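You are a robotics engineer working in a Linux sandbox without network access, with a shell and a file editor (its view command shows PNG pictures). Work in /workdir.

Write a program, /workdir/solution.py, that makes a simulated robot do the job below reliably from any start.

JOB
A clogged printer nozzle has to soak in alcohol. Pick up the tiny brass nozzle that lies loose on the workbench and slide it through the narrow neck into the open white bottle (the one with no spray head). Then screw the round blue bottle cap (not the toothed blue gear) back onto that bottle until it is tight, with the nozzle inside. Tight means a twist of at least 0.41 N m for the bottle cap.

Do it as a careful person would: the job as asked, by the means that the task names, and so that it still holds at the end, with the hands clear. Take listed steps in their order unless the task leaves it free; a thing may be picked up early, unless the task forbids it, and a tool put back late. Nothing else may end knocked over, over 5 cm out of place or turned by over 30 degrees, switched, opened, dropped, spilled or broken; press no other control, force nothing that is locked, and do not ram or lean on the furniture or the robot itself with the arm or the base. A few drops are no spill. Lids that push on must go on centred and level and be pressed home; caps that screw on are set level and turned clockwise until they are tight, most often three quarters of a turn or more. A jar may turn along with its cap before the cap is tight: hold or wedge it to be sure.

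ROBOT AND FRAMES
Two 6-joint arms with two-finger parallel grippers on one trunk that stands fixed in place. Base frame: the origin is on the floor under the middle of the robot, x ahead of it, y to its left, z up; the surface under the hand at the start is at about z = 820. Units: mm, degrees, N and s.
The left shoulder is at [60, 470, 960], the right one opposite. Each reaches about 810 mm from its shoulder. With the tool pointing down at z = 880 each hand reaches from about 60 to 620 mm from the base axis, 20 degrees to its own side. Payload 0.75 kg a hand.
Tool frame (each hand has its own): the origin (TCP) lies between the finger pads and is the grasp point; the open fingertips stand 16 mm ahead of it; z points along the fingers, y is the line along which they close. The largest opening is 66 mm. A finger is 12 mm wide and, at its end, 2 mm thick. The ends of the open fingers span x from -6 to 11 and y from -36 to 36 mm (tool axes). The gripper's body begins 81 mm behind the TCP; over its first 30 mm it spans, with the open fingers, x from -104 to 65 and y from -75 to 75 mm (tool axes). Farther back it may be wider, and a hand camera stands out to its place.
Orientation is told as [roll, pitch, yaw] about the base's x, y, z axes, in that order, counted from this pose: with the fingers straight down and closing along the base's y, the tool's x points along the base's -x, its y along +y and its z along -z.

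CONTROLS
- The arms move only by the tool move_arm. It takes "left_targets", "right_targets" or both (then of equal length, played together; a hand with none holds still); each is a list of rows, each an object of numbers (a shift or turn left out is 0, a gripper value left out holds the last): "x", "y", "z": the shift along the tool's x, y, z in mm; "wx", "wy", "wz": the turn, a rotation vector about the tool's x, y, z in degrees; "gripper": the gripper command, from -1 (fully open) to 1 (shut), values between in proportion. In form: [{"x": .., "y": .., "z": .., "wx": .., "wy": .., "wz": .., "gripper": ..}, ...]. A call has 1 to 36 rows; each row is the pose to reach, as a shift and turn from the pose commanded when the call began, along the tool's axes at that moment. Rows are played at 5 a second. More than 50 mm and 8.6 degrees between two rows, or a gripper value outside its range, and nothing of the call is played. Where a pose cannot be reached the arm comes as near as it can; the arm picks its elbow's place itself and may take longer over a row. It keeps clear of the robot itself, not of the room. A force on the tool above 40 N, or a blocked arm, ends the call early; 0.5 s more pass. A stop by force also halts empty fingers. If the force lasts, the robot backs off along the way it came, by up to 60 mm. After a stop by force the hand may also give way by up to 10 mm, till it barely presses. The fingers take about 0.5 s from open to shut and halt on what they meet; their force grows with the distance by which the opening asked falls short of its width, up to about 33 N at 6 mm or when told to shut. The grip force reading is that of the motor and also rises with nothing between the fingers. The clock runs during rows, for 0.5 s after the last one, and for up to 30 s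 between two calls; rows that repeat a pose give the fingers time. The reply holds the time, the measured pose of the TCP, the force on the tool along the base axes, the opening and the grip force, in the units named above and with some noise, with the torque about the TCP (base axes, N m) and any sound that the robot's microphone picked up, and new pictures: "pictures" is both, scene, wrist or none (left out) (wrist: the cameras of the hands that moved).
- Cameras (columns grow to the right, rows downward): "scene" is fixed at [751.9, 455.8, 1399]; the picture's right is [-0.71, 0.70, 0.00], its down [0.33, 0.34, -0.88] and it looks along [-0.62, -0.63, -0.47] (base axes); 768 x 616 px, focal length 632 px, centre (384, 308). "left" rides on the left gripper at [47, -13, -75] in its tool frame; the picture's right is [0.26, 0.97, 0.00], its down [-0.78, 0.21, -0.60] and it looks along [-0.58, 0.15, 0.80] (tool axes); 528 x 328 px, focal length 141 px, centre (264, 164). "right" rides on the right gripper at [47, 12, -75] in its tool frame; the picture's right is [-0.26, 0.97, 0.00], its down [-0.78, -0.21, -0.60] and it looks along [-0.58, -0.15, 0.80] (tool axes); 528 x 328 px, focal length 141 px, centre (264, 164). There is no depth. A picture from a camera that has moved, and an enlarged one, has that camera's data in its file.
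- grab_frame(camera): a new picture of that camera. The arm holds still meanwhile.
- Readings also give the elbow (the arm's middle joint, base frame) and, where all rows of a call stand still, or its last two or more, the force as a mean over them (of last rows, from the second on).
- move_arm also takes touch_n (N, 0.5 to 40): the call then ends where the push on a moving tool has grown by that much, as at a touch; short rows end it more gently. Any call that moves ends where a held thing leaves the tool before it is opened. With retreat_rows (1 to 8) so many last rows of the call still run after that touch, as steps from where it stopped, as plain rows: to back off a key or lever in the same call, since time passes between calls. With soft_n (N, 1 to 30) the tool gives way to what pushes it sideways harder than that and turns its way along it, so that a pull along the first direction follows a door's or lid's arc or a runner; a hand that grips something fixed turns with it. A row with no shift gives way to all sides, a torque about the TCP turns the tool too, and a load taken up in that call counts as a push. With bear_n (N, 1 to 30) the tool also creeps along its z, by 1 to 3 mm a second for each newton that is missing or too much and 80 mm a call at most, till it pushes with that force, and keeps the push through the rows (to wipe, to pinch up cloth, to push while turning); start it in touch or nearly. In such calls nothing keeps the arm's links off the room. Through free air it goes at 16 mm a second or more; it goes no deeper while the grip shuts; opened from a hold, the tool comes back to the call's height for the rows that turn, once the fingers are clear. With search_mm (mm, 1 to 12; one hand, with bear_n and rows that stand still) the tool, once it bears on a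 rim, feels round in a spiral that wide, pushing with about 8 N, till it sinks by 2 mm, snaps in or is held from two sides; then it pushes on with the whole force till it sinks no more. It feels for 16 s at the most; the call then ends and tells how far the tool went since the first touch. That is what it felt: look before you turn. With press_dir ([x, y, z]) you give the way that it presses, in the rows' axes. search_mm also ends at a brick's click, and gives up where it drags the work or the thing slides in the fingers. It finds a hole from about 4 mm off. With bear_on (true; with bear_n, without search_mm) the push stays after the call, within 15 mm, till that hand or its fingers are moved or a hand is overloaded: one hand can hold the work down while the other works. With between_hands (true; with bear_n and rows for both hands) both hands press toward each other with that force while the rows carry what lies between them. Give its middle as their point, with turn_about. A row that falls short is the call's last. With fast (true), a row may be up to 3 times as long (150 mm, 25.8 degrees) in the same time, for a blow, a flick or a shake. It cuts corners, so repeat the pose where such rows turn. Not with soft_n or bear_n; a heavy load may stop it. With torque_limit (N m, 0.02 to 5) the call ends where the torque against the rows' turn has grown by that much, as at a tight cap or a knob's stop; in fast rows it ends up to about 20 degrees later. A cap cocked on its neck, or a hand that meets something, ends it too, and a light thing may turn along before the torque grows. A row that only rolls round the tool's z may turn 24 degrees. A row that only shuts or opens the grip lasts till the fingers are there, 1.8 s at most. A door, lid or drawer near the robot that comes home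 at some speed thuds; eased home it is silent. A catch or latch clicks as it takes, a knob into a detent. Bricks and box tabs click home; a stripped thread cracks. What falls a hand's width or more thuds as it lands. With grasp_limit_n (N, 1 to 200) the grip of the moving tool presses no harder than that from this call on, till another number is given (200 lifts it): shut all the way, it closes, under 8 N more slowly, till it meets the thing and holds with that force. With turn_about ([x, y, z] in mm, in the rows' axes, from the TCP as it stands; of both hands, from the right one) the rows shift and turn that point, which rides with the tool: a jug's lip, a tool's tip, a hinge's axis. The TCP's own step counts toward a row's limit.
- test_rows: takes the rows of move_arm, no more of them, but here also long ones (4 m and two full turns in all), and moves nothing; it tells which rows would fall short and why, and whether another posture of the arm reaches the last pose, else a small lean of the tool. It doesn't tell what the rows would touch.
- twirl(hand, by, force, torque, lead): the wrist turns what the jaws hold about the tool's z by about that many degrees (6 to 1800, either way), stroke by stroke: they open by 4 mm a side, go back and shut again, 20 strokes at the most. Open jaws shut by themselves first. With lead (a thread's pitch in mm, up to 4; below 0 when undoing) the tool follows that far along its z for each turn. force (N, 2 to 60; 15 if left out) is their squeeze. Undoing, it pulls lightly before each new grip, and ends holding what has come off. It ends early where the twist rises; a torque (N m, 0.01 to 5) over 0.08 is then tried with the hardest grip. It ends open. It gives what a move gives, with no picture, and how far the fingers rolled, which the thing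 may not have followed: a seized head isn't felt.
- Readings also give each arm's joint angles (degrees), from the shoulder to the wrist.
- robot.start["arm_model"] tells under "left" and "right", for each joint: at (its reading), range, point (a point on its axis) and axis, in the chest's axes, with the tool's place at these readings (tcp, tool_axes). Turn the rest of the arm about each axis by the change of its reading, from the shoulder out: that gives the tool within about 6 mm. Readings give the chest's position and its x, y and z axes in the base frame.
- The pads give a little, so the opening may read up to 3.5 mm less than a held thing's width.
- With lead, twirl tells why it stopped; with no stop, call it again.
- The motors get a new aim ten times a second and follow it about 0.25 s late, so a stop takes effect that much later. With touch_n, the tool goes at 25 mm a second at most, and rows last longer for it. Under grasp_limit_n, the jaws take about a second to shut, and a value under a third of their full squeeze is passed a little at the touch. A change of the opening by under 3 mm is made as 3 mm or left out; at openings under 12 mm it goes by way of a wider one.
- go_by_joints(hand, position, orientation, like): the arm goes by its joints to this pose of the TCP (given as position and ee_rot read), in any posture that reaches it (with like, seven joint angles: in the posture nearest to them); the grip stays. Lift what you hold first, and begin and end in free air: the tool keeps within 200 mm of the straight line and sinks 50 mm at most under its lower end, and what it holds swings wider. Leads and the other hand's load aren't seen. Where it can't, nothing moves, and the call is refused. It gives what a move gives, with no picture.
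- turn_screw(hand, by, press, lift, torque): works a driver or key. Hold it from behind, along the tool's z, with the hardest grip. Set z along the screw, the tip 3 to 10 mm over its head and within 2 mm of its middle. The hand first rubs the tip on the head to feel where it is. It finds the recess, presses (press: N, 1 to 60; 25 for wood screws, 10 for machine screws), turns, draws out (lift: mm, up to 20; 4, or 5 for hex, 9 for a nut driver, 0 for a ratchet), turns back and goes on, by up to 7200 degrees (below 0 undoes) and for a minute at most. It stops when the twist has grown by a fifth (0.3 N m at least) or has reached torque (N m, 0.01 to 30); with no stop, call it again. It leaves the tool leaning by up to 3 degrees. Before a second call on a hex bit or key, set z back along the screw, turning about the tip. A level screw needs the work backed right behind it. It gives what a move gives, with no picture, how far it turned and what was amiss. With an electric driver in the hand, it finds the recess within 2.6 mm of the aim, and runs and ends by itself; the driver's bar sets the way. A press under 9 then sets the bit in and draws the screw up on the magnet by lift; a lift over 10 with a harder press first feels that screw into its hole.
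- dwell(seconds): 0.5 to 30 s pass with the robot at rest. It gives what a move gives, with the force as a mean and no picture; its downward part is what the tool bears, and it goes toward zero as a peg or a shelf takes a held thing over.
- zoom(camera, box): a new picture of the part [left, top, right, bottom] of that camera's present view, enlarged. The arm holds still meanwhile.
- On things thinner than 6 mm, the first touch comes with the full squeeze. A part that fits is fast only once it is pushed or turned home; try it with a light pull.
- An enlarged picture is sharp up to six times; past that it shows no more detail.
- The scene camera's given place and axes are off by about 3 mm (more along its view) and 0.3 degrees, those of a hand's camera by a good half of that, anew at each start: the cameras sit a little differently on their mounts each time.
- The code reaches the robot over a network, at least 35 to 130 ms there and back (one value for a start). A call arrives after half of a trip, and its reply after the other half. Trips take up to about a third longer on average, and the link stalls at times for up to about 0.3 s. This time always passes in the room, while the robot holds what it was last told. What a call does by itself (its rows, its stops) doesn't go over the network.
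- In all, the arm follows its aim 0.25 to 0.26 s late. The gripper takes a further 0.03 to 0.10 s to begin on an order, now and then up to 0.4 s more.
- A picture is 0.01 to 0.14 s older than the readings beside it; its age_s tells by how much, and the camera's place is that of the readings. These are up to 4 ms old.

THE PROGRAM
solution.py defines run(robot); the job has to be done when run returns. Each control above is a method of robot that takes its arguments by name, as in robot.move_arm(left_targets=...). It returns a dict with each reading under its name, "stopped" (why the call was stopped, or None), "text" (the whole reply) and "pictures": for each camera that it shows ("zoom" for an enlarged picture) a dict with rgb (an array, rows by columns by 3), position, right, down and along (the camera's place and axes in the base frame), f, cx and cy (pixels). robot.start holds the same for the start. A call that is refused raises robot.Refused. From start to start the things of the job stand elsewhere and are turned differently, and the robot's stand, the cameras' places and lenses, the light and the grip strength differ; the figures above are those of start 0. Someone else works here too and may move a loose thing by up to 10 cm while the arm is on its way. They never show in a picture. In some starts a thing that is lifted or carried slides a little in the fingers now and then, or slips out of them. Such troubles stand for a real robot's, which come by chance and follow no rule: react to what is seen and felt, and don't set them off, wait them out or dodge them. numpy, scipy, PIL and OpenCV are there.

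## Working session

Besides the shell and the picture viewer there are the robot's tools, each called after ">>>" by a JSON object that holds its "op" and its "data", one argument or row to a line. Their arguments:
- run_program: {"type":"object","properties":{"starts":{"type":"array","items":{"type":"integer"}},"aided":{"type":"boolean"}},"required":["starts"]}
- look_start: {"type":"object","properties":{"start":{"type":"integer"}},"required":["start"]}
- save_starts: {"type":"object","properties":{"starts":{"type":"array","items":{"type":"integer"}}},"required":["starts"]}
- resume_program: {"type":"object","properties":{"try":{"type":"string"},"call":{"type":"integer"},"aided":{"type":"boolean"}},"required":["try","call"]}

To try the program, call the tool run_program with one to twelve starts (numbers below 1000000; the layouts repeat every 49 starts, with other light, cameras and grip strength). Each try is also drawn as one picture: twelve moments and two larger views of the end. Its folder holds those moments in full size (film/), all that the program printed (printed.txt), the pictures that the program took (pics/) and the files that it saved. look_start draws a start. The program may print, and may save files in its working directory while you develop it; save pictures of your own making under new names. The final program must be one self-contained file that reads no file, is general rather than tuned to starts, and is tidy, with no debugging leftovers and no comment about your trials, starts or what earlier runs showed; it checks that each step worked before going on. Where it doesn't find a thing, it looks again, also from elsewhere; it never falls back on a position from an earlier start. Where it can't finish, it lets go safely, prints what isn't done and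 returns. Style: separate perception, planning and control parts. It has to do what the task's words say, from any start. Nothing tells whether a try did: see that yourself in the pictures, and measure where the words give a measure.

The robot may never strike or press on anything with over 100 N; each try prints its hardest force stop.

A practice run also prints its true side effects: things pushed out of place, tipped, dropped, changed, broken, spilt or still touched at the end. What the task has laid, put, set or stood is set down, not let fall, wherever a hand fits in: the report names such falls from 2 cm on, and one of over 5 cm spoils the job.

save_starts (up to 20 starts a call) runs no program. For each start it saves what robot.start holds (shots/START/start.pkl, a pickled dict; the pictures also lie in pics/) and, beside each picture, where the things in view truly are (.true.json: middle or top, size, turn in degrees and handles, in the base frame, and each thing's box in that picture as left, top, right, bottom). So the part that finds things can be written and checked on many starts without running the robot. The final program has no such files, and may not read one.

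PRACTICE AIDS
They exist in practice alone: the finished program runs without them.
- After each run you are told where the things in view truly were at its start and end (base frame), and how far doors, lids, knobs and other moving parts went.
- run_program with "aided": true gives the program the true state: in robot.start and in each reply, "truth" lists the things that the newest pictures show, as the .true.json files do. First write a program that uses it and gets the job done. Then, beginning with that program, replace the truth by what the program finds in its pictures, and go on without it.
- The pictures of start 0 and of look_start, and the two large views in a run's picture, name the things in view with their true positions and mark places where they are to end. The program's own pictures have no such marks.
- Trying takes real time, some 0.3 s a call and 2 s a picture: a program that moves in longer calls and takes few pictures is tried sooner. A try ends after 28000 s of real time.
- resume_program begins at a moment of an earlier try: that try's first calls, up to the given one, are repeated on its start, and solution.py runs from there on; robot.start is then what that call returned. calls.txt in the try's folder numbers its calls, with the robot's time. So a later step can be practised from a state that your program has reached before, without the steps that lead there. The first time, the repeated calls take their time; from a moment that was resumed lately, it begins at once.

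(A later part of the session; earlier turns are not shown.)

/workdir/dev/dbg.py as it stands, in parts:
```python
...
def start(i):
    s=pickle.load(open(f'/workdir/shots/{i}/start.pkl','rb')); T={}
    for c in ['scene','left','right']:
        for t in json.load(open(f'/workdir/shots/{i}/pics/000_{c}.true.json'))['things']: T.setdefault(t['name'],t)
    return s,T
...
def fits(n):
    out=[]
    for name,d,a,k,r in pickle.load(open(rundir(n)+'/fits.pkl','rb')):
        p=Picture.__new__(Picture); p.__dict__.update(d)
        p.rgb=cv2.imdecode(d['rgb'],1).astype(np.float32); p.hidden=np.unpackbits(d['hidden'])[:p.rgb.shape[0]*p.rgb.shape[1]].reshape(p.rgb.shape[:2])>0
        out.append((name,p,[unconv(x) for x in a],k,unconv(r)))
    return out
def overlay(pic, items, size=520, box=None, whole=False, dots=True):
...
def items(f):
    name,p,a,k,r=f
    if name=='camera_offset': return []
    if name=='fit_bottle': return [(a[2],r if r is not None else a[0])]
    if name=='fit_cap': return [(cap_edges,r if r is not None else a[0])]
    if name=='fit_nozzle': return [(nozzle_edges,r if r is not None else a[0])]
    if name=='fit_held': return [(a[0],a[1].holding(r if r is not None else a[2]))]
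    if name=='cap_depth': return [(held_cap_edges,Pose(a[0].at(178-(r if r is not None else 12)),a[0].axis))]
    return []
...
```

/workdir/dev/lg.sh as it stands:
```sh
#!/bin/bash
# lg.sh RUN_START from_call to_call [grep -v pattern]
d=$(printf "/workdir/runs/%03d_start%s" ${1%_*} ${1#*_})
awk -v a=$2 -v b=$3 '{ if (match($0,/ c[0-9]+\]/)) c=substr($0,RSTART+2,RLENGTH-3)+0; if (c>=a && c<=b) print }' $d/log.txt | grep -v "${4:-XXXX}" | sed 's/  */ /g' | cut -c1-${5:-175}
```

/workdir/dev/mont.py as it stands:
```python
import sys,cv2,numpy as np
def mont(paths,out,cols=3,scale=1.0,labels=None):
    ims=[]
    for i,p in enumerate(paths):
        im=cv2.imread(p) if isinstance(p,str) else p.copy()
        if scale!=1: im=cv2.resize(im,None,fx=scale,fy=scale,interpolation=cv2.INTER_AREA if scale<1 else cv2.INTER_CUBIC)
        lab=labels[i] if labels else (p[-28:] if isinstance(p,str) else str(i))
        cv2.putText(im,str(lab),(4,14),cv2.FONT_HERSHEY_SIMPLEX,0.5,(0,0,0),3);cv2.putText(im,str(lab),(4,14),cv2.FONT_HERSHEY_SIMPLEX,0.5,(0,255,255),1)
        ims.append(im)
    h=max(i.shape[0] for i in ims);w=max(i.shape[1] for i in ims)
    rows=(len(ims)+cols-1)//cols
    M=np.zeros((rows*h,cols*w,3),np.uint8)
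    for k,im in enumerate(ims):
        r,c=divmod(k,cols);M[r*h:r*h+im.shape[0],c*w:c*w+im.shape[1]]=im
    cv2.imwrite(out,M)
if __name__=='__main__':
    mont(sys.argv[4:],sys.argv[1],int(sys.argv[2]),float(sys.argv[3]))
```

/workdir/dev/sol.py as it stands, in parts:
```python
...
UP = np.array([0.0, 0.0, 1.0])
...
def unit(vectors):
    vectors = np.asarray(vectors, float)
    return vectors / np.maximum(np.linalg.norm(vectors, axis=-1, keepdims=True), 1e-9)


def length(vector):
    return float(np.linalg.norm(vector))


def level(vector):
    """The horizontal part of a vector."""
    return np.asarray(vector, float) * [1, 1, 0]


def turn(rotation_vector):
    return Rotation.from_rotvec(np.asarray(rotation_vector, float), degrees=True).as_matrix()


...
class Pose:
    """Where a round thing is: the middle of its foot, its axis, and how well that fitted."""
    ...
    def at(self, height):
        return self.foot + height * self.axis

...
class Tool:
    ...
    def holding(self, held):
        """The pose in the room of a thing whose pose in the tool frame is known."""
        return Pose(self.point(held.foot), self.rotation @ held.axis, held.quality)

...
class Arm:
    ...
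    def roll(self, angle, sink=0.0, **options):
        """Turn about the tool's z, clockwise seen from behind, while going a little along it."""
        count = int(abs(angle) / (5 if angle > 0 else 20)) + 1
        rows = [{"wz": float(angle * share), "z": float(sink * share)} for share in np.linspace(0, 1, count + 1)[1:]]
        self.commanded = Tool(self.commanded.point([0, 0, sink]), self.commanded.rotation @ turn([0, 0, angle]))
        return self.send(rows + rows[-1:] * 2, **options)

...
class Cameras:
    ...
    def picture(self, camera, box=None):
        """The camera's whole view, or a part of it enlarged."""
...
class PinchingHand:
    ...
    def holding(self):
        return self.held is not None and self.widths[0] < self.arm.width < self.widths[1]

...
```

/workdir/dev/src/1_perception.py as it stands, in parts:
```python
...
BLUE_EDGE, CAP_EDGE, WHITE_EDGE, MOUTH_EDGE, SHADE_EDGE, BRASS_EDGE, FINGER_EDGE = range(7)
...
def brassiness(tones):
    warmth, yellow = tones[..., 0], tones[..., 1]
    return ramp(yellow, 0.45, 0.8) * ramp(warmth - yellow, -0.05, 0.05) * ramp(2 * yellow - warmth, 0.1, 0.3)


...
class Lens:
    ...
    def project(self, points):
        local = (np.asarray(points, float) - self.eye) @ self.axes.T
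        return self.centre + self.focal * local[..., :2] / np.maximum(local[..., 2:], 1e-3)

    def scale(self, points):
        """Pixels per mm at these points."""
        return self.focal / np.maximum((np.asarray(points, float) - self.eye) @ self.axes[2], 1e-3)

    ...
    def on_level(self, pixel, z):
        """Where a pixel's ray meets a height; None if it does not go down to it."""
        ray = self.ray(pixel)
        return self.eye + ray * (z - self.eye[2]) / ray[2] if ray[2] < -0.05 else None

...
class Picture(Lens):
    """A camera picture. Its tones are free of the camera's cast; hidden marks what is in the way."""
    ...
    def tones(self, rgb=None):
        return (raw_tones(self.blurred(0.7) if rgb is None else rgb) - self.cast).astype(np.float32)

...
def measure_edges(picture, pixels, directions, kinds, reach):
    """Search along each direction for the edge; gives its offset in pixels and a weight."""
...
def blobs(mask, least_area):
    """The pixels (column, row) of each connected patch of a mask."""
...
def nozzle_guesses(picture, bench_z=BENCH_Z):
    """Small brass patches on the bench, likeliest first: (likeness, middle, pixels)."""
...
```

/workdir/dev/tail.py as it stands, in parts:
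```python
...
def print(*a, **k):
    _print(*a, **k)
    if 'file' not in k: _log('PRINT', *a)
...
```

View /workdir/dev/m1.png

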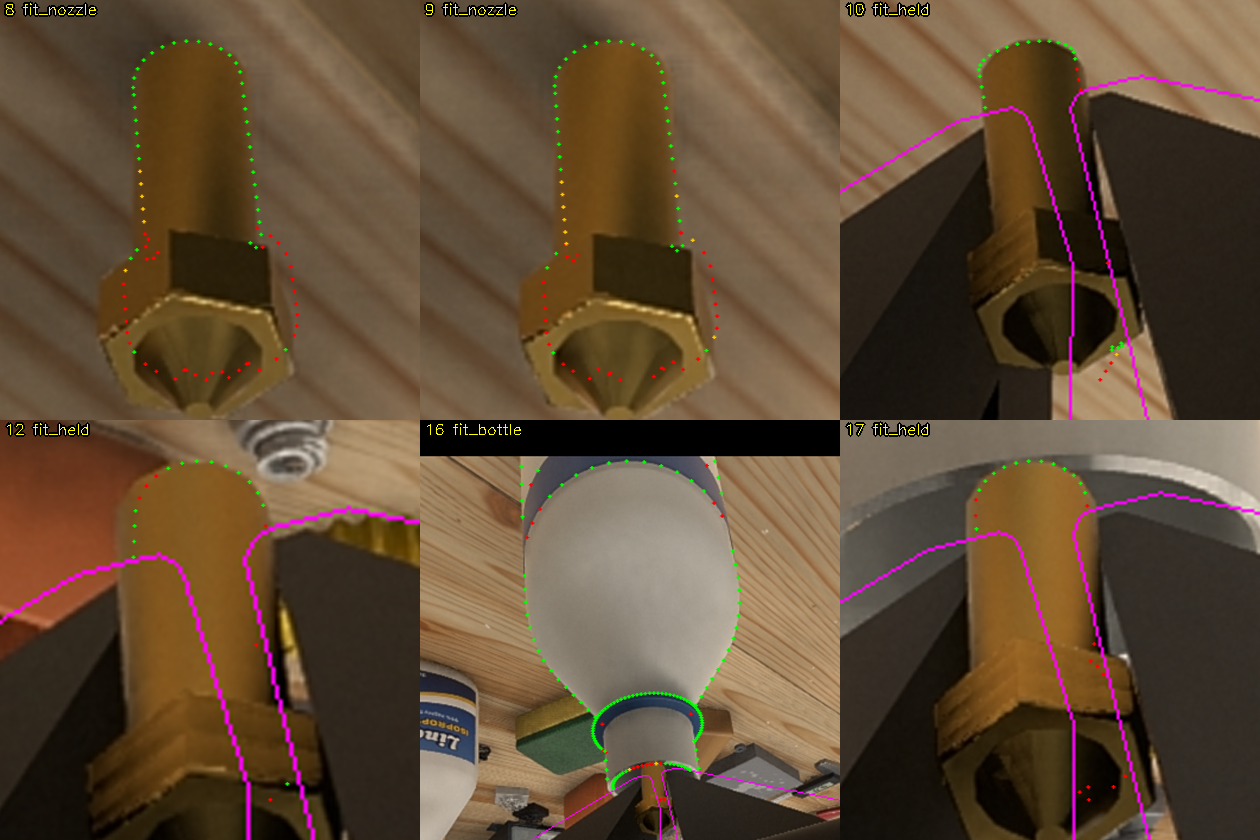

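```bash
cd /workdir/dev; cat > t.py <<'EOF'
from dbg import *
ims=[]
for n in ('20_6','20_9','21_15','21_3','21_12','21_17','21_11'):
    F=fits(n)
    held=[i for i,f in enumerate(F) if f[0]=='fit_held' and f[2][0] is nozzle_edges]
    near=[i for i,f in enumerate(F) if f[0]=='fit_nozzle' and f[1].size[0]<600 and f[4] is not None and length(f[1].eye-f[4].foot)<125]
    print(n,held,near,[ (F[i][4].foot[2].round(1),round(F[i][4].quality,2)) for i in near])
    for i in held: r=F[i][4]; print('   ',i,F[i][2][2].foot,(F[i][2][2].axis*57.3).round(),'->',r and (r.foot,(r.axis*57.3).round(),round(r.quality,2)))
    for i in near[-1:]+held[:1]+held[-1:]:
        p=F[i][1]; it=items(F[i]); c=p.project(it[0][1].at(10)); h=17*p.scale(it[0][1].foot)
        ims.append(overlay(p,it,230,box=(*c,h)))
        q=Picture.__new__(Picture); q.__dict__.update(p.__dict__); q.rgb=np.repeat(brassiness(p.tones())[...,None]*255,3,2)
        ims.append(overlay(q,[],230,box=(*c,h)))
mont(ims,'m1.png',6)
EOF
python t.py
```

```text
20_6 [11, 13, 18] [7, 8, 9, 10] [(np.float64(819.1), 0.69), (np.float64(819.7), 0.66), (np.float64(820.0), 0.68), (np.float64(819.6), 0.67)]
    11 [ 7.1  -0.   24.37] [-19.   0. -54.] -> (array([ 8.37, -0.06, 25.08]), array([-19.,   0., -54.]), 0.94)
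    13 [ 8.37 -0.06 25.08] [-19.   0. -54.] -> (array([ 8.28, -0.01, 25.21]), array([-19.,   0., -54.]), 0.75)
    18 [ 8.28 -0.01 25.21] [-19.   0. -54.] -> (array([ 6.38,  0.36, 27.92]), array([ -8.,   0., -57.]), 0.68)
20_9 [9, 11, 16] [7, 8] [(np.float64(818.5), 0.89), (np.float64(818.6), 0.81)]
    9 [ 7.01 -0.   24.6 ] [-19.  -0. -54.] -> (array([ 7.38,  0.44, 24.53]), array([-20.,  -1., -54.]), 0.88)
    11 [ 7.38  0.44 24.53] [-20.  -1. -54.] -> (array([ 7.44,  0.42, 24.4 ]), array([-20.,  -1., -54.]), 0.88)
    16 [ 7.44  0.42 24.4 ] [-20.  -1. -54.] -> (array([ 7.45,  0.32, 24.45]), array([-20.,  -1., -54.]), 0.83)
21_15 [13, 15, 20] [7, 8, 9, 10, 11, 12] [(np.float64(818.3), np.float64(0.81)), (np.float64(818.2), np.float64(0.79)), (np.float64(817.6), np.float64(0.79)), (np.float64(817.2), np.float64(0.83)), (np.float64(817.1), np.float64(0.79)), (np.float64(817.0), np.float64(0.83))]
    13 [ 6.09 -0.   26.87] [-11.  -0. -56.] -> (array([ 7.75,  1.68, 27.64]), array([-10.,  -0., -56.]), 0.5)
    15 [ 7.75  1.68 27.64] [-10.  -0. -56.] -> (array([ 7.75,  1.55, 27.64]), array([-10.,  -1., -56.]), 0.46)
    20 [ 7.75  1.55 27.64] [-10.  -1. -56.] -> None
21_3 [34, 36, 41] [24, 31, 32, 33] [(np.float64(823.9), np.float64(0.66)), (np.float64(822.3), np.float64(0.68)), (np.float64(822.9), np.float64(0.68)), (np.float64(823.1), np.float64(0.69))]
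    34 [ 6.91 -0.   24.34] [-20.   0. -54.] -> (array([10.01,  0.38, 25.88]), array([-19.,   0., -54.]), 0.82)
    36 [10.01  0.38 25.88] [-19.   0. -54.] -> None
    41 [10.01  0.38 25.88] [-19.   0. -54.] -> (array([ 9.97,  0.35, 26.16]), array([-19.,   0., -54.]), 0.8)
21_12 [9, 11, 15] [6, 7, 8] [(np.float64(819.1), np.float64(0.86)), (np.float64(820.4), np.float64(0.88)), (np.float64(820.0), np.float64(0.86))]
    9 [10.33  0.   23.15] [-29.  -0. -50.] -> (array([10.38, -0.67, 21.71]), array([-30.,   1., -49.]), 0.92)
    11 [10.38 -0.67 21.71] [-30.   1. -49.] -> (array([10.43, -0.63, 21.51]), array([-30.,   1., -49.]), 0.69)
    15 [10.43 -0.63 21.51] [-30.   1. -49.] -> (array([10.49, -0.65, 21.58]), array([-30.,   1., -49.]), 0.75)
21_17 [10, 12, 17] [7, 8, 9] [(np.float64(819.3), np.float64(0.66)), (np.float64(819.2), np.float64(0.66)), (np.float64(819.2), np.float64(0.66))]
    10 [ 7.14  0.   23.49] [-19.  -0. -54.] -> (array([ 8.09, -1.31, 22.46]), array([-40.,  -0., -41.]), 0.77)
    12 [ 8.09 -1.31 22.46] [-40.  -0. -41.] -> (array([ 2.9 , -2.01, 31.17]), array([ -5.,  -0., -57.]), 0.56)
    17 [ 2.9  -2.01 31.17] [ -5.  -0. -57.] -> (array([ 3.51, -2.02, 29.36]), array([-17.,  -0., -55.]), 0.56)
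21_11 [] [] []
```

View /workdir/dev/m1.png

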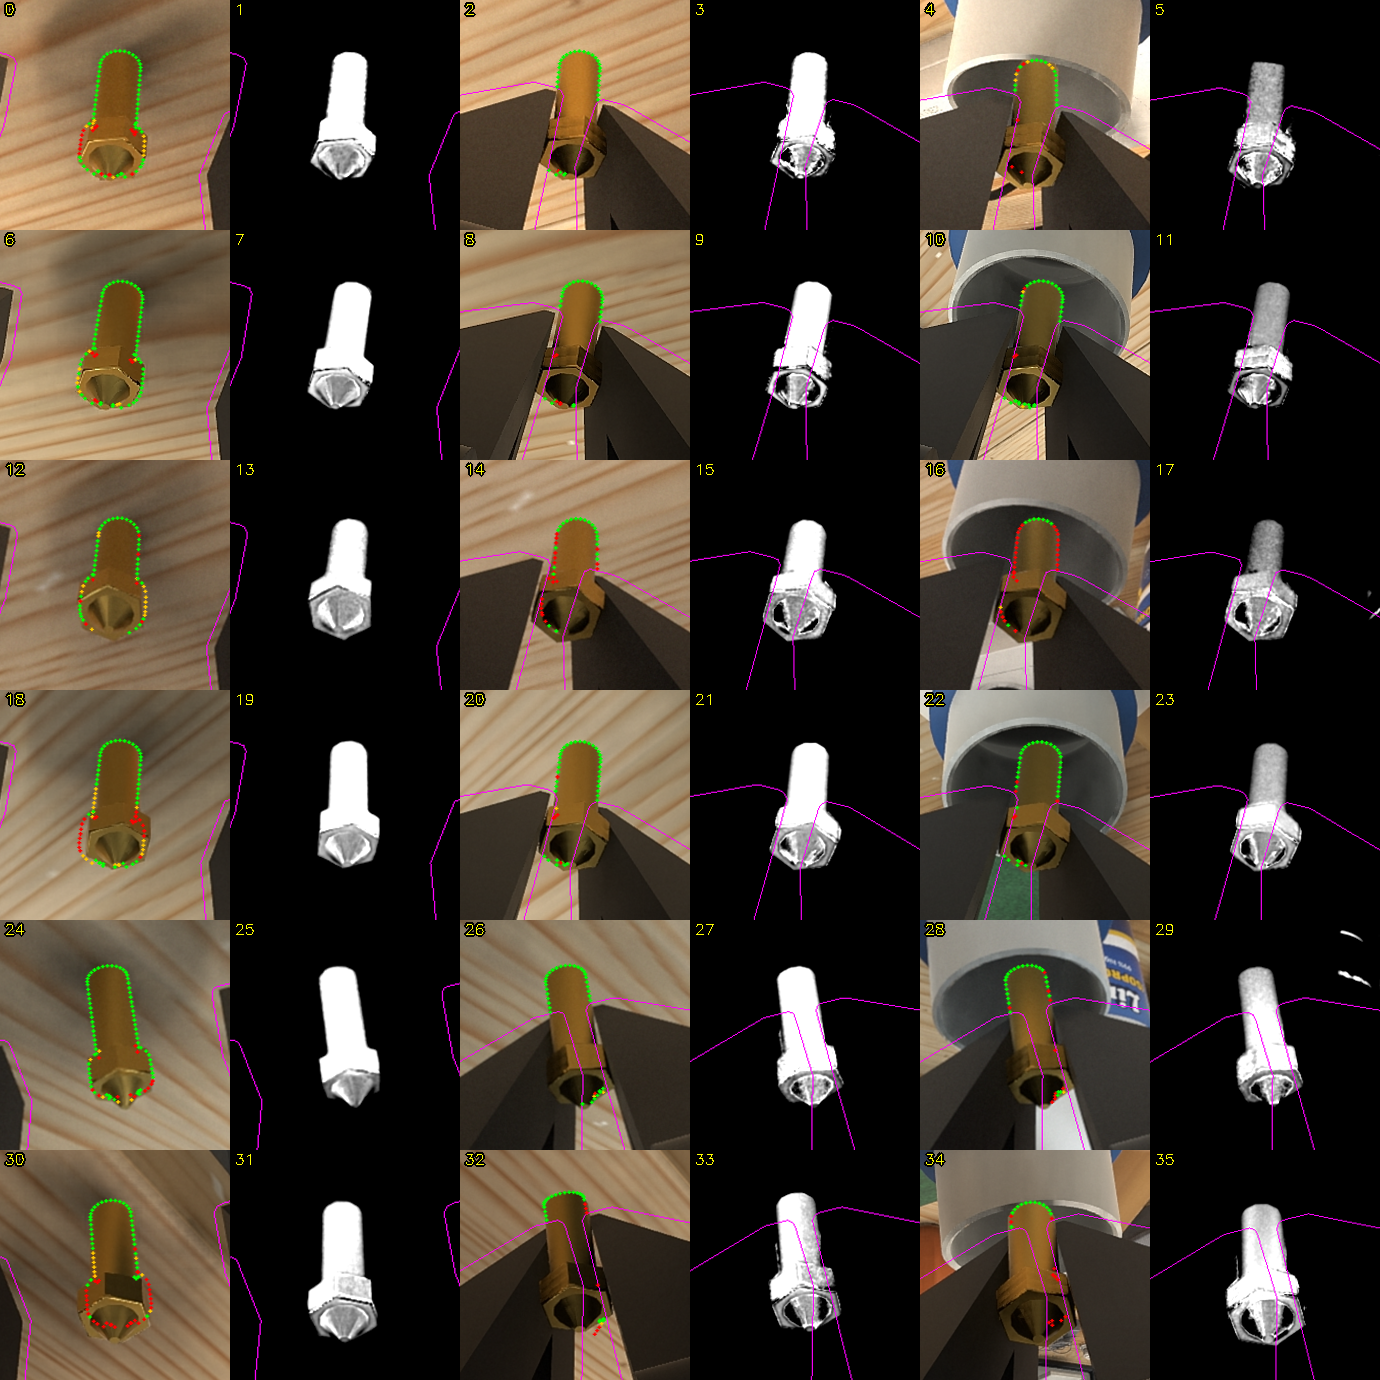

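```bash
cd /workdir/dev; cat > nz.py <<'EOF'
from dbg import *
from scipy.optimize import least_squares
def ring(height, radius, count):
    angles = np.linspace(0, 2 * np.pi, count, endpoint=False)
    return np.column_stack([radius * np.cos(angles), radius * np.sin(angles), np.full(count, height)])
def parts(g):
    return [np.vstack([ring(0, 3.0, 20), ring(g[0], 3.0, 20)]), np.vstack([ring(g[0], g[2], 6), ring(g[1], g[2], 6)]), np.vstack([ring(g[1], g[3], 12), ring(21, g[4], 12)])]
G=np.array([14.5,18,4.62,3.2,0.6]); PARTS=parts(G)
def outside_by(pixels, corners):
    hull = corners[cv2.convexHull(corners.astype(np.float32), returnPoints=False).ravel()]
    normals = unit((np.roll(hull, -1, axis=0) - hull)[:, ::-1] * [1, -1])
    return (pixels @ normals.T - np.sum(hull * normals, axis=1)).max(axis=1)
def outline_of(picture, blob, snap=True):
    mask = np.zeros(picture.hidden.shape, np.float32); mask[blob[:, 1], blob[:, 0]] = 1
    scale=np.sqrt(len(blob)/125)
    mask = cv2.GaussianBlur(ndimage.binary_fill_holes(mask).astype(np.float32), (0, 0), max(0.15*scale,0.6))
    contour = max(cv2.findContours((mask > 0.5).astype(np.uint8), cv2.RETR_EXTERNAL, cv2.CHAIN_APPROX_NONE)[0], key=len)[:, 0]
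    contour = contour[::len(contour) // 100 + 1]
    outward = -unit(np.stack(np.gradient(mask)[::-1], -1)[contour[:, 1], contour[:, 0]])
    pixels = contour + 0.5 * outward
    if not snap: return pixels
    found, weights = measure_edges(picture, pixels, outward, np.full(len(pixels), BRASS_EDGE), 2.5)
    return pixels + outward * (found * (weights > 0.3))[:, None]
def fit_outline(picture, outline, guess, lean, depth, P=None, spins=(0,30)):
    P=P or PARTS
    middle, sight = guess.at(10.5), unit(guess.at(10.5) - picture.eye)
    tolerance = max(0.8, 0.15 * float(picture.scale(middle)))
    def placed(x):
        frame = guess.frame @ turn([x[3], x[4], 0]) @ turn([0,0,x[5]])
        return middle + x[:3] - 10.5 * frame[:, 2], frame
    def misses(x):
        foot, frame = placed(x)
        return np.min([outside_by(outline, picture.project(foot + part @ frame.T)) for part in P], axis=0) / tolerance
    def res(x):
        m=misses(x)
        return np.r_[m/(1+m*m)**0.25*np.sqrt(30/len(m)), x[3:5] / lean, x[:3] @ sight / depth, x[5]/300]
    best = min((least_squares(res, np.r_[np.zeros(5),s], x_scale=[1,1,1,5,5,15], diff_step=None, max_nfev=25, ftol=1e-3) for s in spins), key=lambda r: r.cost)
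    foot, frame = placed(best.x)
    return Pose(foot, frame[:, 2], float(np.mean(np.abs(misses(best.x)) < 1.5))), best.cost, [picture.project(foot + part @ frame.T) for part in P]
def draw(p,outline,polys,size=230):
    c=outline.mean(0); h=np.ptp(outline,axis=0).max()*0.7
    im=overlay(p,[],size,box=(*c,h)); k=size/(2*h); f=lambda q:(((q-c)*k+size/2)*8).astype(np.int32)
    for q in polys: cv2.polylines(im,[cv2.convexHull(f(q))],True,(255,128,0),1,cv2.LINE_AA,3)
    for u in f(outline): cv2.circle(im,tuple(int(v) for v in u),8,(0,255,0),-1,cv2.LINE_AA,3)
    return im
if __name__=='__main__':
  import time
  print(start(6)[1]['brass nozzle'])
  ims=[]
  for n in ('20_6','20_9','21_15','21_3','21_12','21_17'):
    F=fits(n); rows=[]
    for i,(nm,p,a,k,r) in enumerate(F):
        if nm=='fit_nozzle' and r is not None:
            g=[x for x in nozzle_guesses(p) if length(level(x[1]-r.foot))<25][0]; o=outline_of(p,g[2]); t0=time.time()
            st=Pose(p.on_level(g[2].mean(0),831.5)-11.5*UP,UP)
            f,c,polys=fit_outline(p,o,st,3.,8.); print(n,i,'d%d'%length(p.eye-f.foot),f.at(16).round(1),(f.axis*57.3).round(1),'q%.2f c%.1f'%(f.quality,c),'old',r.at(16).round(1),'%.2fs'%(time.time()-t0))
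            rows.append(draw(p,o,polys))
        if nm=='fit_held' and a[0] is nozzle_edges:
            b=max(blobs(brassiness(p.tones())>0.3,30),key=len); o=outline_of(p,b)
            if n=='21_17' and i>10: a[2]=last
            f,c,polys=fit_outline(p,o,a[1].holding(a[2]),10.,5.); h=last=a[1].held(f); print(n,i,'  held',h.at(16).round(1),(h.axis*57.3).round(1),'q%.2f c%.1f'%(f.quality,c),'was',a[2].at(16).round(1))
            rows.append(draw(p,o,polys))
    ims+=rows[:2]+rows[-4:]
  mont(ims,'m1.png',6)
EOF
python nz.py
```

```text
{'name': 'brass nozzle', 'centre': [384.0, 169.0, 830.0], 'size': [9.0, 8.0, 21.0], 'yaw': 12.0, 'tilt': 0, 'foot_top_z': [820.0, 841.0], 'box': [314, 469, 320, 484]}
20_6 1 d1236 [387.1 172.7 834.6] [ 2.4  2.2 57.2] q0.68 c24.1 old [386.2 171.4 835.5] 0.17s
20_6 3 d327 [389.3 163.2 809.9] [-6.4  4.9 56.7] q0.39 c37.3 old [383.2 167.2 835.7] 0.10s
20_6 5 d164 [385.9 165.2 833.3] [ 2.   0.4 57.3] q0.82 c7.6 old [384.6 165.9 835.6] 0.05s
20_6 6 d131 [386.8 164.8 832.9] [ 3.  -0.5 57.2] q0.64 c17.3 old [384.8 165.8 835.2] 0.08s
20_6 7 d117 [387.  165.1 833.5] [ 2.9  0.5 57.2] q0.71 c14.2 old [385.3 165.7 835.1] 0.08s
20_6 8 d112 [387.9 164.5 832.7] [ 3.2  0.6 57.2] q0.72 c15.6 old [385.1 165.8 835.7] 0.08s
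20_6 9 d112 [387.6 164.8 833.2] [ 3.4  0.4 57.2] q0.67 c17.4 old [384.9 166.1 836. ] 0.08s
20_6 10 d113 [387.5 164.7 832.9] [ 2.7  0.5 57.2] q0.72 c15.3 old [385.  165.9 835.6] 0.08s
20_6 11   held [ 1.4  0.7 13.4] [-21.4   1.  -53.1] q0.62 c16.9 was [1.7 0.  9.3]
20_6 13   held [ 0.4  1.  16.1] [-21.7   1.5 -53. ] q0.58 c23.1 was [ 3.   0.1 10. ]
20_6 18   held [-0.3  1.4 17.2] [-20.1   1.5 -53.6] q0.42 c32.3 was [ 2.9  0.1 10.1]
20_9 1 d782 [368.9 212.3 832.6] [ 1.7  1.3 57.3] q0.74 c30.7 old [372.3 216.5 836.1] 0.07s
20_9 3 d308 [371.3 224.4 821.4] [-5.5  0.8 57. ] q0.77 c17.3 old [367.6 226.1 835.8] 0.08s
20_9 5 d159 [373.3 218.8 831. ] [ 1.8 -1.3 57.3] q0.98 c3.9 old [371.2 219.8 834.9] 0.04s
20_9 6 d127 [372.1 218.3 833.6] [ 0.8 -1.1 57.3] q0.91 c5.5 old [371.3 218.8 834.7] 0.05s
20_9 7 d112 [371.5 217.6 834.3] [ 0.4 -0.8 57.3] q0.93 c4.7 old [371.3 217.8 834.5] 0.06s
20_9 8 d106 [372.3 216.8 833.9] [ 0.9 -1.3 57.3] q0.92 c8.6 old [371.5 217.4 834.6] 0.06s
20_9 9   held [-1.   0.6 14.1] [-26.3  -1.  -50.9] q0.64 c34.6 was [ 1.6 -0.   9.5]
20_9 11   held [-2.5  1.2 18.4] [-26.4  -0.4 -50.8] q0.41 c53.6 was [1.9 0.3 9.5]
20_9 16   held [-3.1  1.  19.2] [-27.9  -1.1 -50. ] q0.38 c47.3 was [1.9 0.2 9.4]
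21_15 1 d1254 [284.9 249.4 834.4] [-1.7  2.6 57.2] q0.61 c27.6 old [285.6 248.  835.4] 0.09s
21_15 3 d327 [295.5 270.2 815.4] [-5.8  1.3 57. ] q0.52 c26.9 old [291.  271.1 835.9] 0.07s
21_15 5 d166 [290.9 260.1 829.8] [ 0.5 -2.  57.3] q0.74 c14.4 old [288.8 261.  835.5] 0.05s
21_15 6 d133 [287.8 258.  831.7] [ 0.5 -2.8 57.2] q0.72 c14.6 old [286.3 259.4 835.1] 0.06s
21_15 7 d116 [287.1 257.  833.3] [ 0.1 -2.6 57.2] q0.87 c8.1 old [286.5 257.8 834.3] 0.06s
21_15 8 d110 [287.3 256.4 833.1] [ 0.5 -2.6 57.2] q0.86 c8.2 old [286.6 257.2 834.2] 0.05s
21_15 9 d111 [287.4 256.7 832.8] [ 0.3 -2.7 57.2] q0.86 c8.0 old [286.9 257.5 833.6] 0.05s
21_15 10 d109 [287.1 256.7 833.1] [ 0.2 -2.5 57.2] q0.83 c9.7 old [286.8 257.2 833.2] 0.06s
21_15 11 d109 [287.2 256.6 833. ] [ 0.1 -2.6 57.2] q0.89 c7.3 old [287.  257.1 833.1] 0.05s
21_15 12 d109 [287.4 256.5 833.1] [ 0.4 -2.8 57.2] q0.84 c8.2 old [287.2 256.9 833. ] 0.06s
21_15 13   held [6.4 0.2 7. ] [-10.5  -2.9 -56.3] q0.69 c13.5 was [ 3.2 -0.  11.1]
21_15 15   held [5.7 0.5 8.6] [-11.2  -2.4 -56.1] q0.61 c16.6 was [ 4.9  1.6 11.9]
21_15 20   held [5.5 0.6 9. ] [-11.8  -2.6 -56. ] q0.48 c45.0 was [ 4.9  1.3 11.9]
21_3 1 d788 [356.8  57.6 834.4] [ 0.8 -0.1 57.3] q0.87 c9.0 old [357.   59.  835.6] 0.06s
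21_3 18 d789 [356.5  56.8 833.8] [ 0.8 -0.2 57.3] q0.88 c9.7 old [357.   59.  835.6] 0.05s
21_3 20 d316 [352.8  30.8 813.9] [-5.4  9.6 56.2] q0.64 c26.7 old [348.9  34.7 835.9] 0.08s
21_3 22 d161 [360.3  51.1 837.2] [ 2.3  4.5 57.1] q0.88 c8.5 old [360.1  49.4 836.2] 0.03s
21_3 23 d127 [361.4  54.6 836.1] [ 3.7  3.8 57.1] q0.85 c8.2 old [360.1  54.2 837.3] 0.06s
21_3 24 d113 [362.   56.8 838. ] [ 2.5  4.3 57.1] q0.97 c6.3 old [373.   47.1 824.9] 0.05s
21_3 26 d789 [356.6  57.  834. ] [ 0.8 -0.1 57.3] q0.88 c10.1 old [357.   59.  835.6] 0.05s
21_3 28 d314 [353.8  33.2 819.3] [-4.3  8.3 56.5] q0.63 c23.2 old [350.8  35.6 835.9] 0.05s
21_3 29 d162 [360.5  50.7 836.4] [ 2.2  4.1 57.1] q0.89 c8.5 old [360.1  49.4 835.9] 0.04s
21_3 30 d125 [361.   55.1 836.6] [ 2.8  4.1 57.1] q0.91 c7.3 old [360.4  54.2 836.9] 0.05s
21_3 31 d112 [361.9  57.2 838.6] [ 2.   4.4 57.1] q0.98 c4.7 old [361.7  55.9 838.3] 0.05s
21_3 32 d108 [363.   57.5 838.3] [ 3.   3.7 57.1] q0.93 c9.3 old [362.   57.  838.9] 0.05s
21_3 33 d109 [362.4  57.5 838.9] [ 1.9  4.2 57.1] q0.90 c8.7 old [362.   56.8 839.1] 0.06s
21_3 34   held [6.4 0.3 7.5] [-16.4   1.  -54.9] q0.86 c7.1 was [1.4 0.  9.3]
21_3 36   held [ 4.8  0.8 10.3] [-19.4   2.  -53.9] q0.58 c15.9 was [ 4.7  0.5 10.8]
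21_3 41   held [ 4.9  0.7 10. ] [-19.3   2.1 -53.9] q0.51 c21.7 was [ 4.7  0.5 10.8]
21_3 42 d764 [579.9  69.3 830.1] [ 5.9 -2.7 56.9] q0.19 c103.9 old [578.3  80.2 835.7] 0.11s
21_3 44 d761 [580.3  70.4 833.9] [ 7.3 -1.1 56.8] q0.22 c119.3 old [578.3  80.2 835.7] 0.05s
21_3 59 d763 [579.8  69.9 830.5] [ 5.7 -2.5 57. ] q0.20 c103.4 old [578.3  80.1 835.7] 0.09s
21_3 63 d762 [579.8  71.  831.3] [ 5.1 -3.9 56.9] q0.19 c102.8 old [578.3  80.2 835.7] 0.11s
21_3 67 d759 [580.1  71.7 836. ] [ 5.5 -0.8 57. ] q0.22 c118.1 old [578.3  80.1 835.7] 0.07s
21_3 71 d763 [579.8  69.8 830.2] [ 5.9 -3.8 56.9] q0.20 c102.3 old [578.3  80.1 835.7] 0.11s
21_12 1 d882 [339.5 122.3 832.6] [-0.2 -1.8 57.3] q0.92 c8.0 old [339.  119.  834.7] 0.08s
21_12 3 d304 [337.3 131.4 831.8] [ 0.6  0.3 57.3] q0.76 c14.1 old [336.4 129.8 835.9] 0.06s
21_12 5 d158 [341.  131.1 835.2] [ 1.4 -0.1 57.3] q0.96 c3.0 old [340.9 131.  835.1] 0.05s
21_12 6 d121 [341.1 130.5 836.5] [ 1.  -0.2 57.3] q0.96 c6.7 old [341.7 131.5 835.1] 0.07s
21_12 7 d108 [342.4 131.6 836.2] [ 1.2  0.3 57.3] q0.86 c8.9 old [342.2 131.2 836.4] 0.09s
21_12 8 d105 [342.5 131.8 835.7] [ 0.9  0.1 57.3] q0.78 c10.7 old [342.3 131.4 836. ] 0.07s
21_12 9   held [ 3.2 -0.5  5.6] [-28.4  -0.6 -49.8] q0.78 c11.2 was [2.3 0.  9.3]
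21_12 11   held [11.8 23.2 20.1] [-15.4 -55.2  -1.8] q0.11 c115.4 was [ 2.1 -0.4  8. ]
21_12 15   held [ 8.8 21.5 10.7] [-11.5 -56.1   0.3] q0.11 c99.7 was [ 2.1 -0.4  7.8]
21_17 1 d822 [294.7  40.8 831.8] [ 0.8  1.8 57.3] q0.80 c11.3 old [296.5  43.8 835.1] 0.07s
21_17 3 d321 [280.7  57.7 815. ] [-3.4 -8.  56.6] q0.62 c25.3 old [277.9  53.8 836. ] 0.08s
21_17 5 d158 [289.9  48.  835.3] [ 3.6 -2.7 57.1] q0.88 c8.2 old [289.   48.5 835.7] 0.05s
21_17 6 d126 [292.   46.  838.5] [ 4.8 -1.3 57.1] q0.92 c6.4 old [292.1  47.8 835.7] 0.05s
21_17 7 d112 [293.9  45.8 838.2] [ 4.5 -1.3 57.1] q0.76 c12.6 old [294.3  47.9 835.3] 0.08s
21_17 8 d104 [294.5  45.8 838.8] [ 4.3 -1.  57.1] q0.75 c12.8 old [295.3  48.5 835.2] 0.07s
21_17 9 d103 [294.9  45.6 838.7] [ 4.8 -0.6 57.1] q0.79 c12.8 old [295.6  48.2 835.2] 0.08s
21_17 10   held [ 1.8 -1.3  6.1] [-21.5  -0.6 -53.1] q0.41 c45.7 was [1.7 0.  8.4]
21_17 12   held [ 2.  -1.2  6. ] [-19.2  -1.5 -54. ] q0.44 c47.4 was [ 1.8 -1.3  6.1]
21_17 17   held [ 2.7 -1.2  3.6] [-17.5  -2.2 -54.5] q0.67 c17.4 was [ 2.  -1.2  6. ]
```

View /workdir/dev/m1.png

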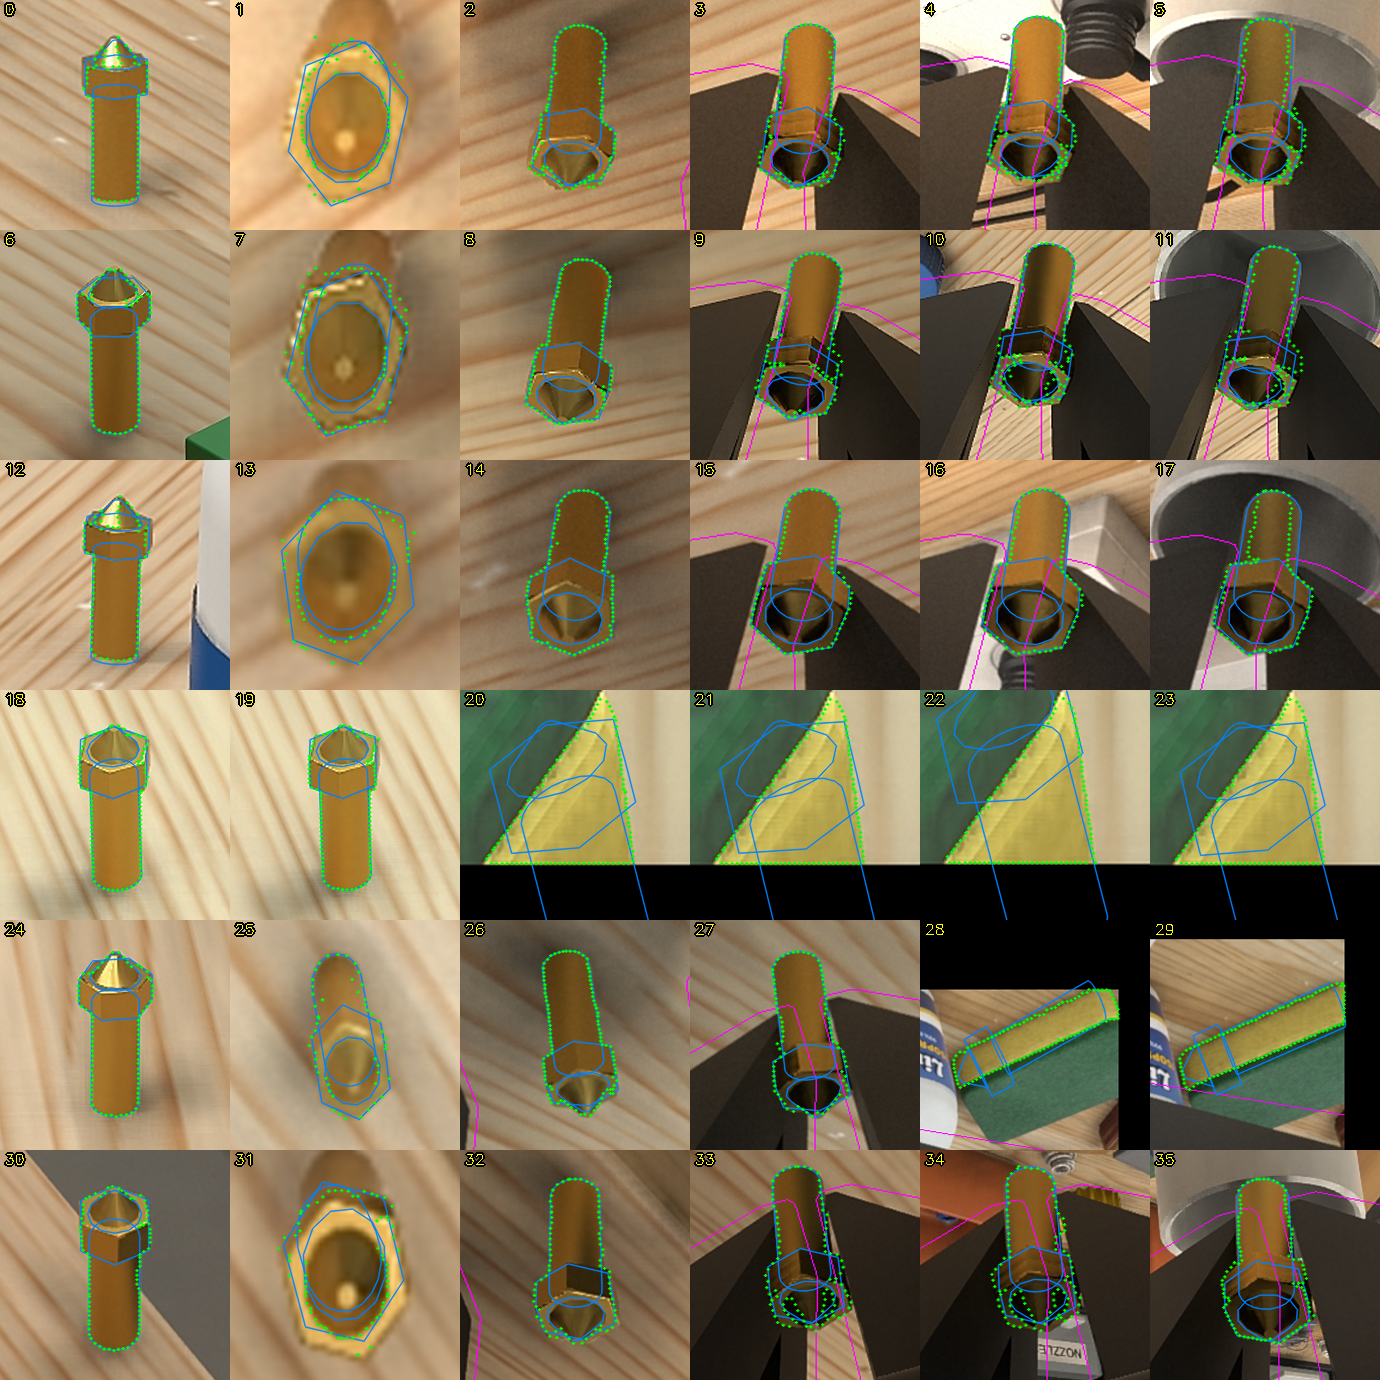

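```bash
cd /workdir/dev; ./lg.sh 21_12 52 118 "plan_\|TRUE" 150 | head -70; ./lg.sh 21_3 0 60 "plan_\|TRUE b\|move\|slid" 150 | head -40
```

```text
[ 56.4 c52] = fit_bottle #18 scene None
[ 56.4 c53] = fit_bottle #19 scene None
[ 56.4 c54] = fit_bottle #20 scene None
[ 56.4 c56] = fit_bottle #21 hand None
[ 56.4 c57] = fit_bottle #22 hand None
[ 56.4 c58] = fit_bottle #23 hand None
[ 56.4 c60] = fit_bottle #24 hand None
[ 56.4 c61] = fit_bottle #25 hand None
[ 56.4 c62] = fit_bottle #26 hand None
[ 73.6 c64] move l to [ 371.2 251.9 1075. ] err [-0.1 1.1 0.8] rot 0.4 w 66.1 q [35. 1. 87. -0. 88. 0.]
[ 73.6 c66] = fit_bottle #27 hand None
[ 73.6 c67] = fit_bottle #28 hand None
[ 73.6 c68] = fit_bottle #29 hand None
[ 82.0 c71] move l to [ 336.9 115.3 1075. ] err [ 0.9 -0.1 -0.6] rot 0.4 w 66.1 q [52. 15. 67. -0. 92. 0.]
[ 82.0 c73] = fit_bottle #30 hand Pose([454.1 -73.5 823. ] [-1.9 0.2 57.3] q0.92) moved [-2.6 3.1 2.9]
[ 82.0 c73] > pick_up (.)
[ 82.0 c73] > find_cap
[ 82.0 c75] = fit_cap #31 scene Pose([359.8 -76.5 817. ] [-0.1 -0.7 57.3] q1.00) moved [-0.8 -6.7 -3. ]
[ 82.0 c75] = find_cap Pose([359. -80.3 820. ] [ 0. 0. 57.3] q0.00)
[ 82.0 c75] > make_room Pose([359. -80.3 820. ] [ 0. 0. 57.3] q0.00)
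[ 82.0 c78] > take
[ 87.5 c79] grip l 66.0 -> 66.1 force 0.1
[ 90.5 c80] > confirm_bottle left
[ 90.5 c81] = fit_bottle #32 scene None
[ 90.5 c82] = fit_bottle #33 hand Pose([501. -33. 831.5] [-7.2 -4.3 56.7] q0.94) moved [26.6 30.2 9.7]
[ 96.7 c85] move l to [ 421.7 -32.3 1009.5] err [ 1.8 0.8 -0.7] rot 0.4 w 66.1 q [ 54. 25. 102. 0. -32. -0.]
[ 96.7 c86] = fit_bottle #34 hand Pose([492.9 -40.2 829.1] [-7.7 -4.6 56.6] q0.83) moved [16.9 22.3 7. ]
[ 98.8 c87] move l to [ 482. -53.5 1017.4] err [ 0.8 2.4 -2.5] rot 0.5 w 66.1 q [ 52. 33. 87. 7. -27. -15.]
[ 98.8 c88] = fit_bottle #35 hand None
[ 98.8 c89] = fit_bottle #36 hand Pose([495.1 -36.7 822.6] [-8.2 -4.5 56.5] q0.87) moved [ 0.8 3.8 -6.6]
[100.9 c90] move l to [483.4 -49.7 980.9] err [ 0.4 -0.8 2.6] rot 0.3 w 66.1 q [ 52. 37. 89. 5. -33. -14.]
[100.9 c91] = fit_bottle #37 hand Pose([489.4 -38.3 822.5] [-7.5 -5.2 56.6] q0.86) moved [-3.7 -3.9 -0.1]
[104.2 c93] move l to [479. -52.8 960.7] err [-0.6 -1.8 2.3] rot 0.3 w 66.1 q [ 52. 38. 89. 6. -34. -14.]
[104.2 c94] = fit_bottle #38 hand Pose([487. -39.9 823.5] [-7.4 -5.1 56.6] q0.87) moved [-2. -1.1 1.1]
[107.0 c96] move l to [476.8 -54.1 961.8] err [ 0.6 -0.4 -0.3] rot 0.2 w 66.1 q [ 52. 38. 89. 6. -33. -14.]
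[107.0 c97] = fit_bottle #39 hand Pose([486.8 -39.8 823.6] [-7.3 -5.2 56.6] q0.86) moved [-0.2 -0.2 0. ]
[107.0 c97] > grip
[109.9 c98] move l to [476.6 -54.2 931.8] err [-0.7 0.5 -3.3] rot 0.6 w 66.1 q [ 52. 42. 89. 5. -37. -13.]
[111.3 c99] grip l 0 -> 61.2 force 32.9
[111.3 c100] = fit_bottle #40 hand Pose([484.5 -40.4 823.4] [-7.1 -4.8 56.7] q0.81) moved [-1.4 0.5 0. ]
[111.3 c100] > carry [51.9 46. 0. ]
[118.6 c104] move l to [475.6 -53.9 942.3] err [-0.2 0.4 -4.9] rot 0.6 w 61.2 q [ 52. 41. 90. 5. -35. -13.]
[118.6 c105] = fit_bottle #41 hand Pose([485.4 -41. 832.6] [-7.8 -4.1 56.6] q0.85) moved [-1.5 1.4 -0. ]
[118.6 c105] slid False Pose([105.8 -1.7 6.6] [-56.9 0.8 -7.1] q0.85)
[121.1 c106] move l to [493.6 -39.1 942.1] err [ 2.4 2.3 -3.6] rot 0.6 w 61.2 q [ 50. 40. 89. 6. -33. -14.]
[121.1 c107] = fit_bottle #42 hand Pose([503.6 -21.7 833.9] [-6.6 -5.6 56.6] q0.84) moved [ 0. 0. -0.]
[121.1 c107] slid False Pose([105.8 -1.7 6.5] [-56.9 0.8 -7.1] q0.84)
[123.3 c108] move l to [511.4 -24.1 942.1] err [ 0.3 -0.5 2.4] rot 0.5 w 61.2 q [ 49. 40. 89. 6. -33. -14.]
[123.3 c109] = fit_bottle #43 hand Pose([520. -10.8 839.7] [-7.1 -5. 56.6] q0.88) moved [-0. -0. -0.1]
[123.3 c109] slid False Pose([105.8 -1.7 6.4] [-56.9 0.8 -7. ] q0.88)
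[125.3 c110] move l to [529.3 -9. 942.2] err [0.3 0.4 0.8] rot 0.5 w 61.2 q [ 47. 40. 89. 7. -32. -14.]
[125.3 c111] = fit_bottle #44 hand Pose([536.1 5.8 838.3] [-6.1 -5.4 56.7] q0.86) moved [-0. -0.1 0.1]
[125.3 c111] slid False Pose([105.7 -1.5 6.6] [-56.9 0.7 -7.1] q0.86)
[125.3 c111] > set_down
[128.4 c112] move l to [528.8 -8.7 926.6] err [-1.5 0. 1.7] rot 0.5 w 61.2 q [ 47. 41. 89. 5. -35. -14.]
[131.1 c114] grip l 66.0 -> 66.1 force 0.1
[131.1 c115] = fit_bottle #45 hand Pose([534.5 6. 823.6] [-6.7 -5.7 56.6] q0.84) moved [-0.2 -0.4 0.8]
[131.1 c115] > leave
[132.9 c116] grip l 66.0 -> 66.1 force 0.0
[136.9 c117] move l to [ 527. -8.3 1015. ] err [ 0.5 0.9 -11.9] rot 1.3 w 66.1 q [ 46. 32. 88. 8. -23. -17.]
[138.6 c118] move l to [ 484.3 33.5 1003.1] err [ 1.1 0.7 -6.8] rot 0.6 w 66.1 q [ 47. 24. 104. 6. -30. -15.]
[ 0.0 c0] > put_nozzle_in
[ 0.0 c0] > find_bottle
[ 0.0 c1] TRUE alcohol bottle [433.0, 96.0, 909.0] 0 101.0
[ 0.0 c2] > pick_up (., .)
[ 0.0 c2] > find_nozzle
[ 0.0 c4] = find_nozzle Pose([357.1 59.5 820. ] [ 0. 0. 57.3] q0.00)
[ 10.2 c8] > make_room Pose([357.1 59.5 820. ] [ 0. 0. 57.3] q0.00)
[ 10.2 c11] > take
[ 12.1 c12] grip l 66.0 -> 66.0 force 0.1
[ 16.9 c14] > confirm_bottle left
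[ 30.4 c28] TRUE alcohol bottle [432.0, 95.0, 909.0] 1 101.0
[ 32.0 c30] TRUE alcohol bottle [433.0, 96.0, 909.0] 0 101.0
[ 34.9 c33] > grip
[ 39.4 c35] grip l 0 -> 60.8 force 33.2
[ 39.4 c36] TRUE alcohol bottle [432.0, 95.0, 909.0] 0 101.0
[ 39.4 c36] > carry [47.6 73.2 0. ]
[ 44.4 c40] TRUE alcohol bottle [432.0, 95.0, 924.0] 1 101.0
[ 46.7 c42] TRUE alcohol bottle [444.0, 113.0, 922.0] 0 103.0
[ 49.1 c44] TRUE alcohol bottle [457.0, 131.0, 923.0] 0 106.0
[ 51.6 c46] TRUE alcohol bottle [469.0, 148.0, 922.0] 1 108.0
[ 53.9 c48] TRUE alcohol bottle [480.0, 165.0, 924.0] 1 110.0
[ 53.9 c48] > set_down
[ 59.8 c51] grip l 66.0 -> 66.0 force 0.1
[ 59.8 c52] TRUE alcohol bottle [479.0, 164.0, 909.0] 0 110.0
[ 59.8 c52] > leave
[ 61.5 c53] grip l 66.0 -> 66.0 force 0.1
[ 73.0 c58] > find_bottle
[ 73.0 c59] > find_nozzle
```

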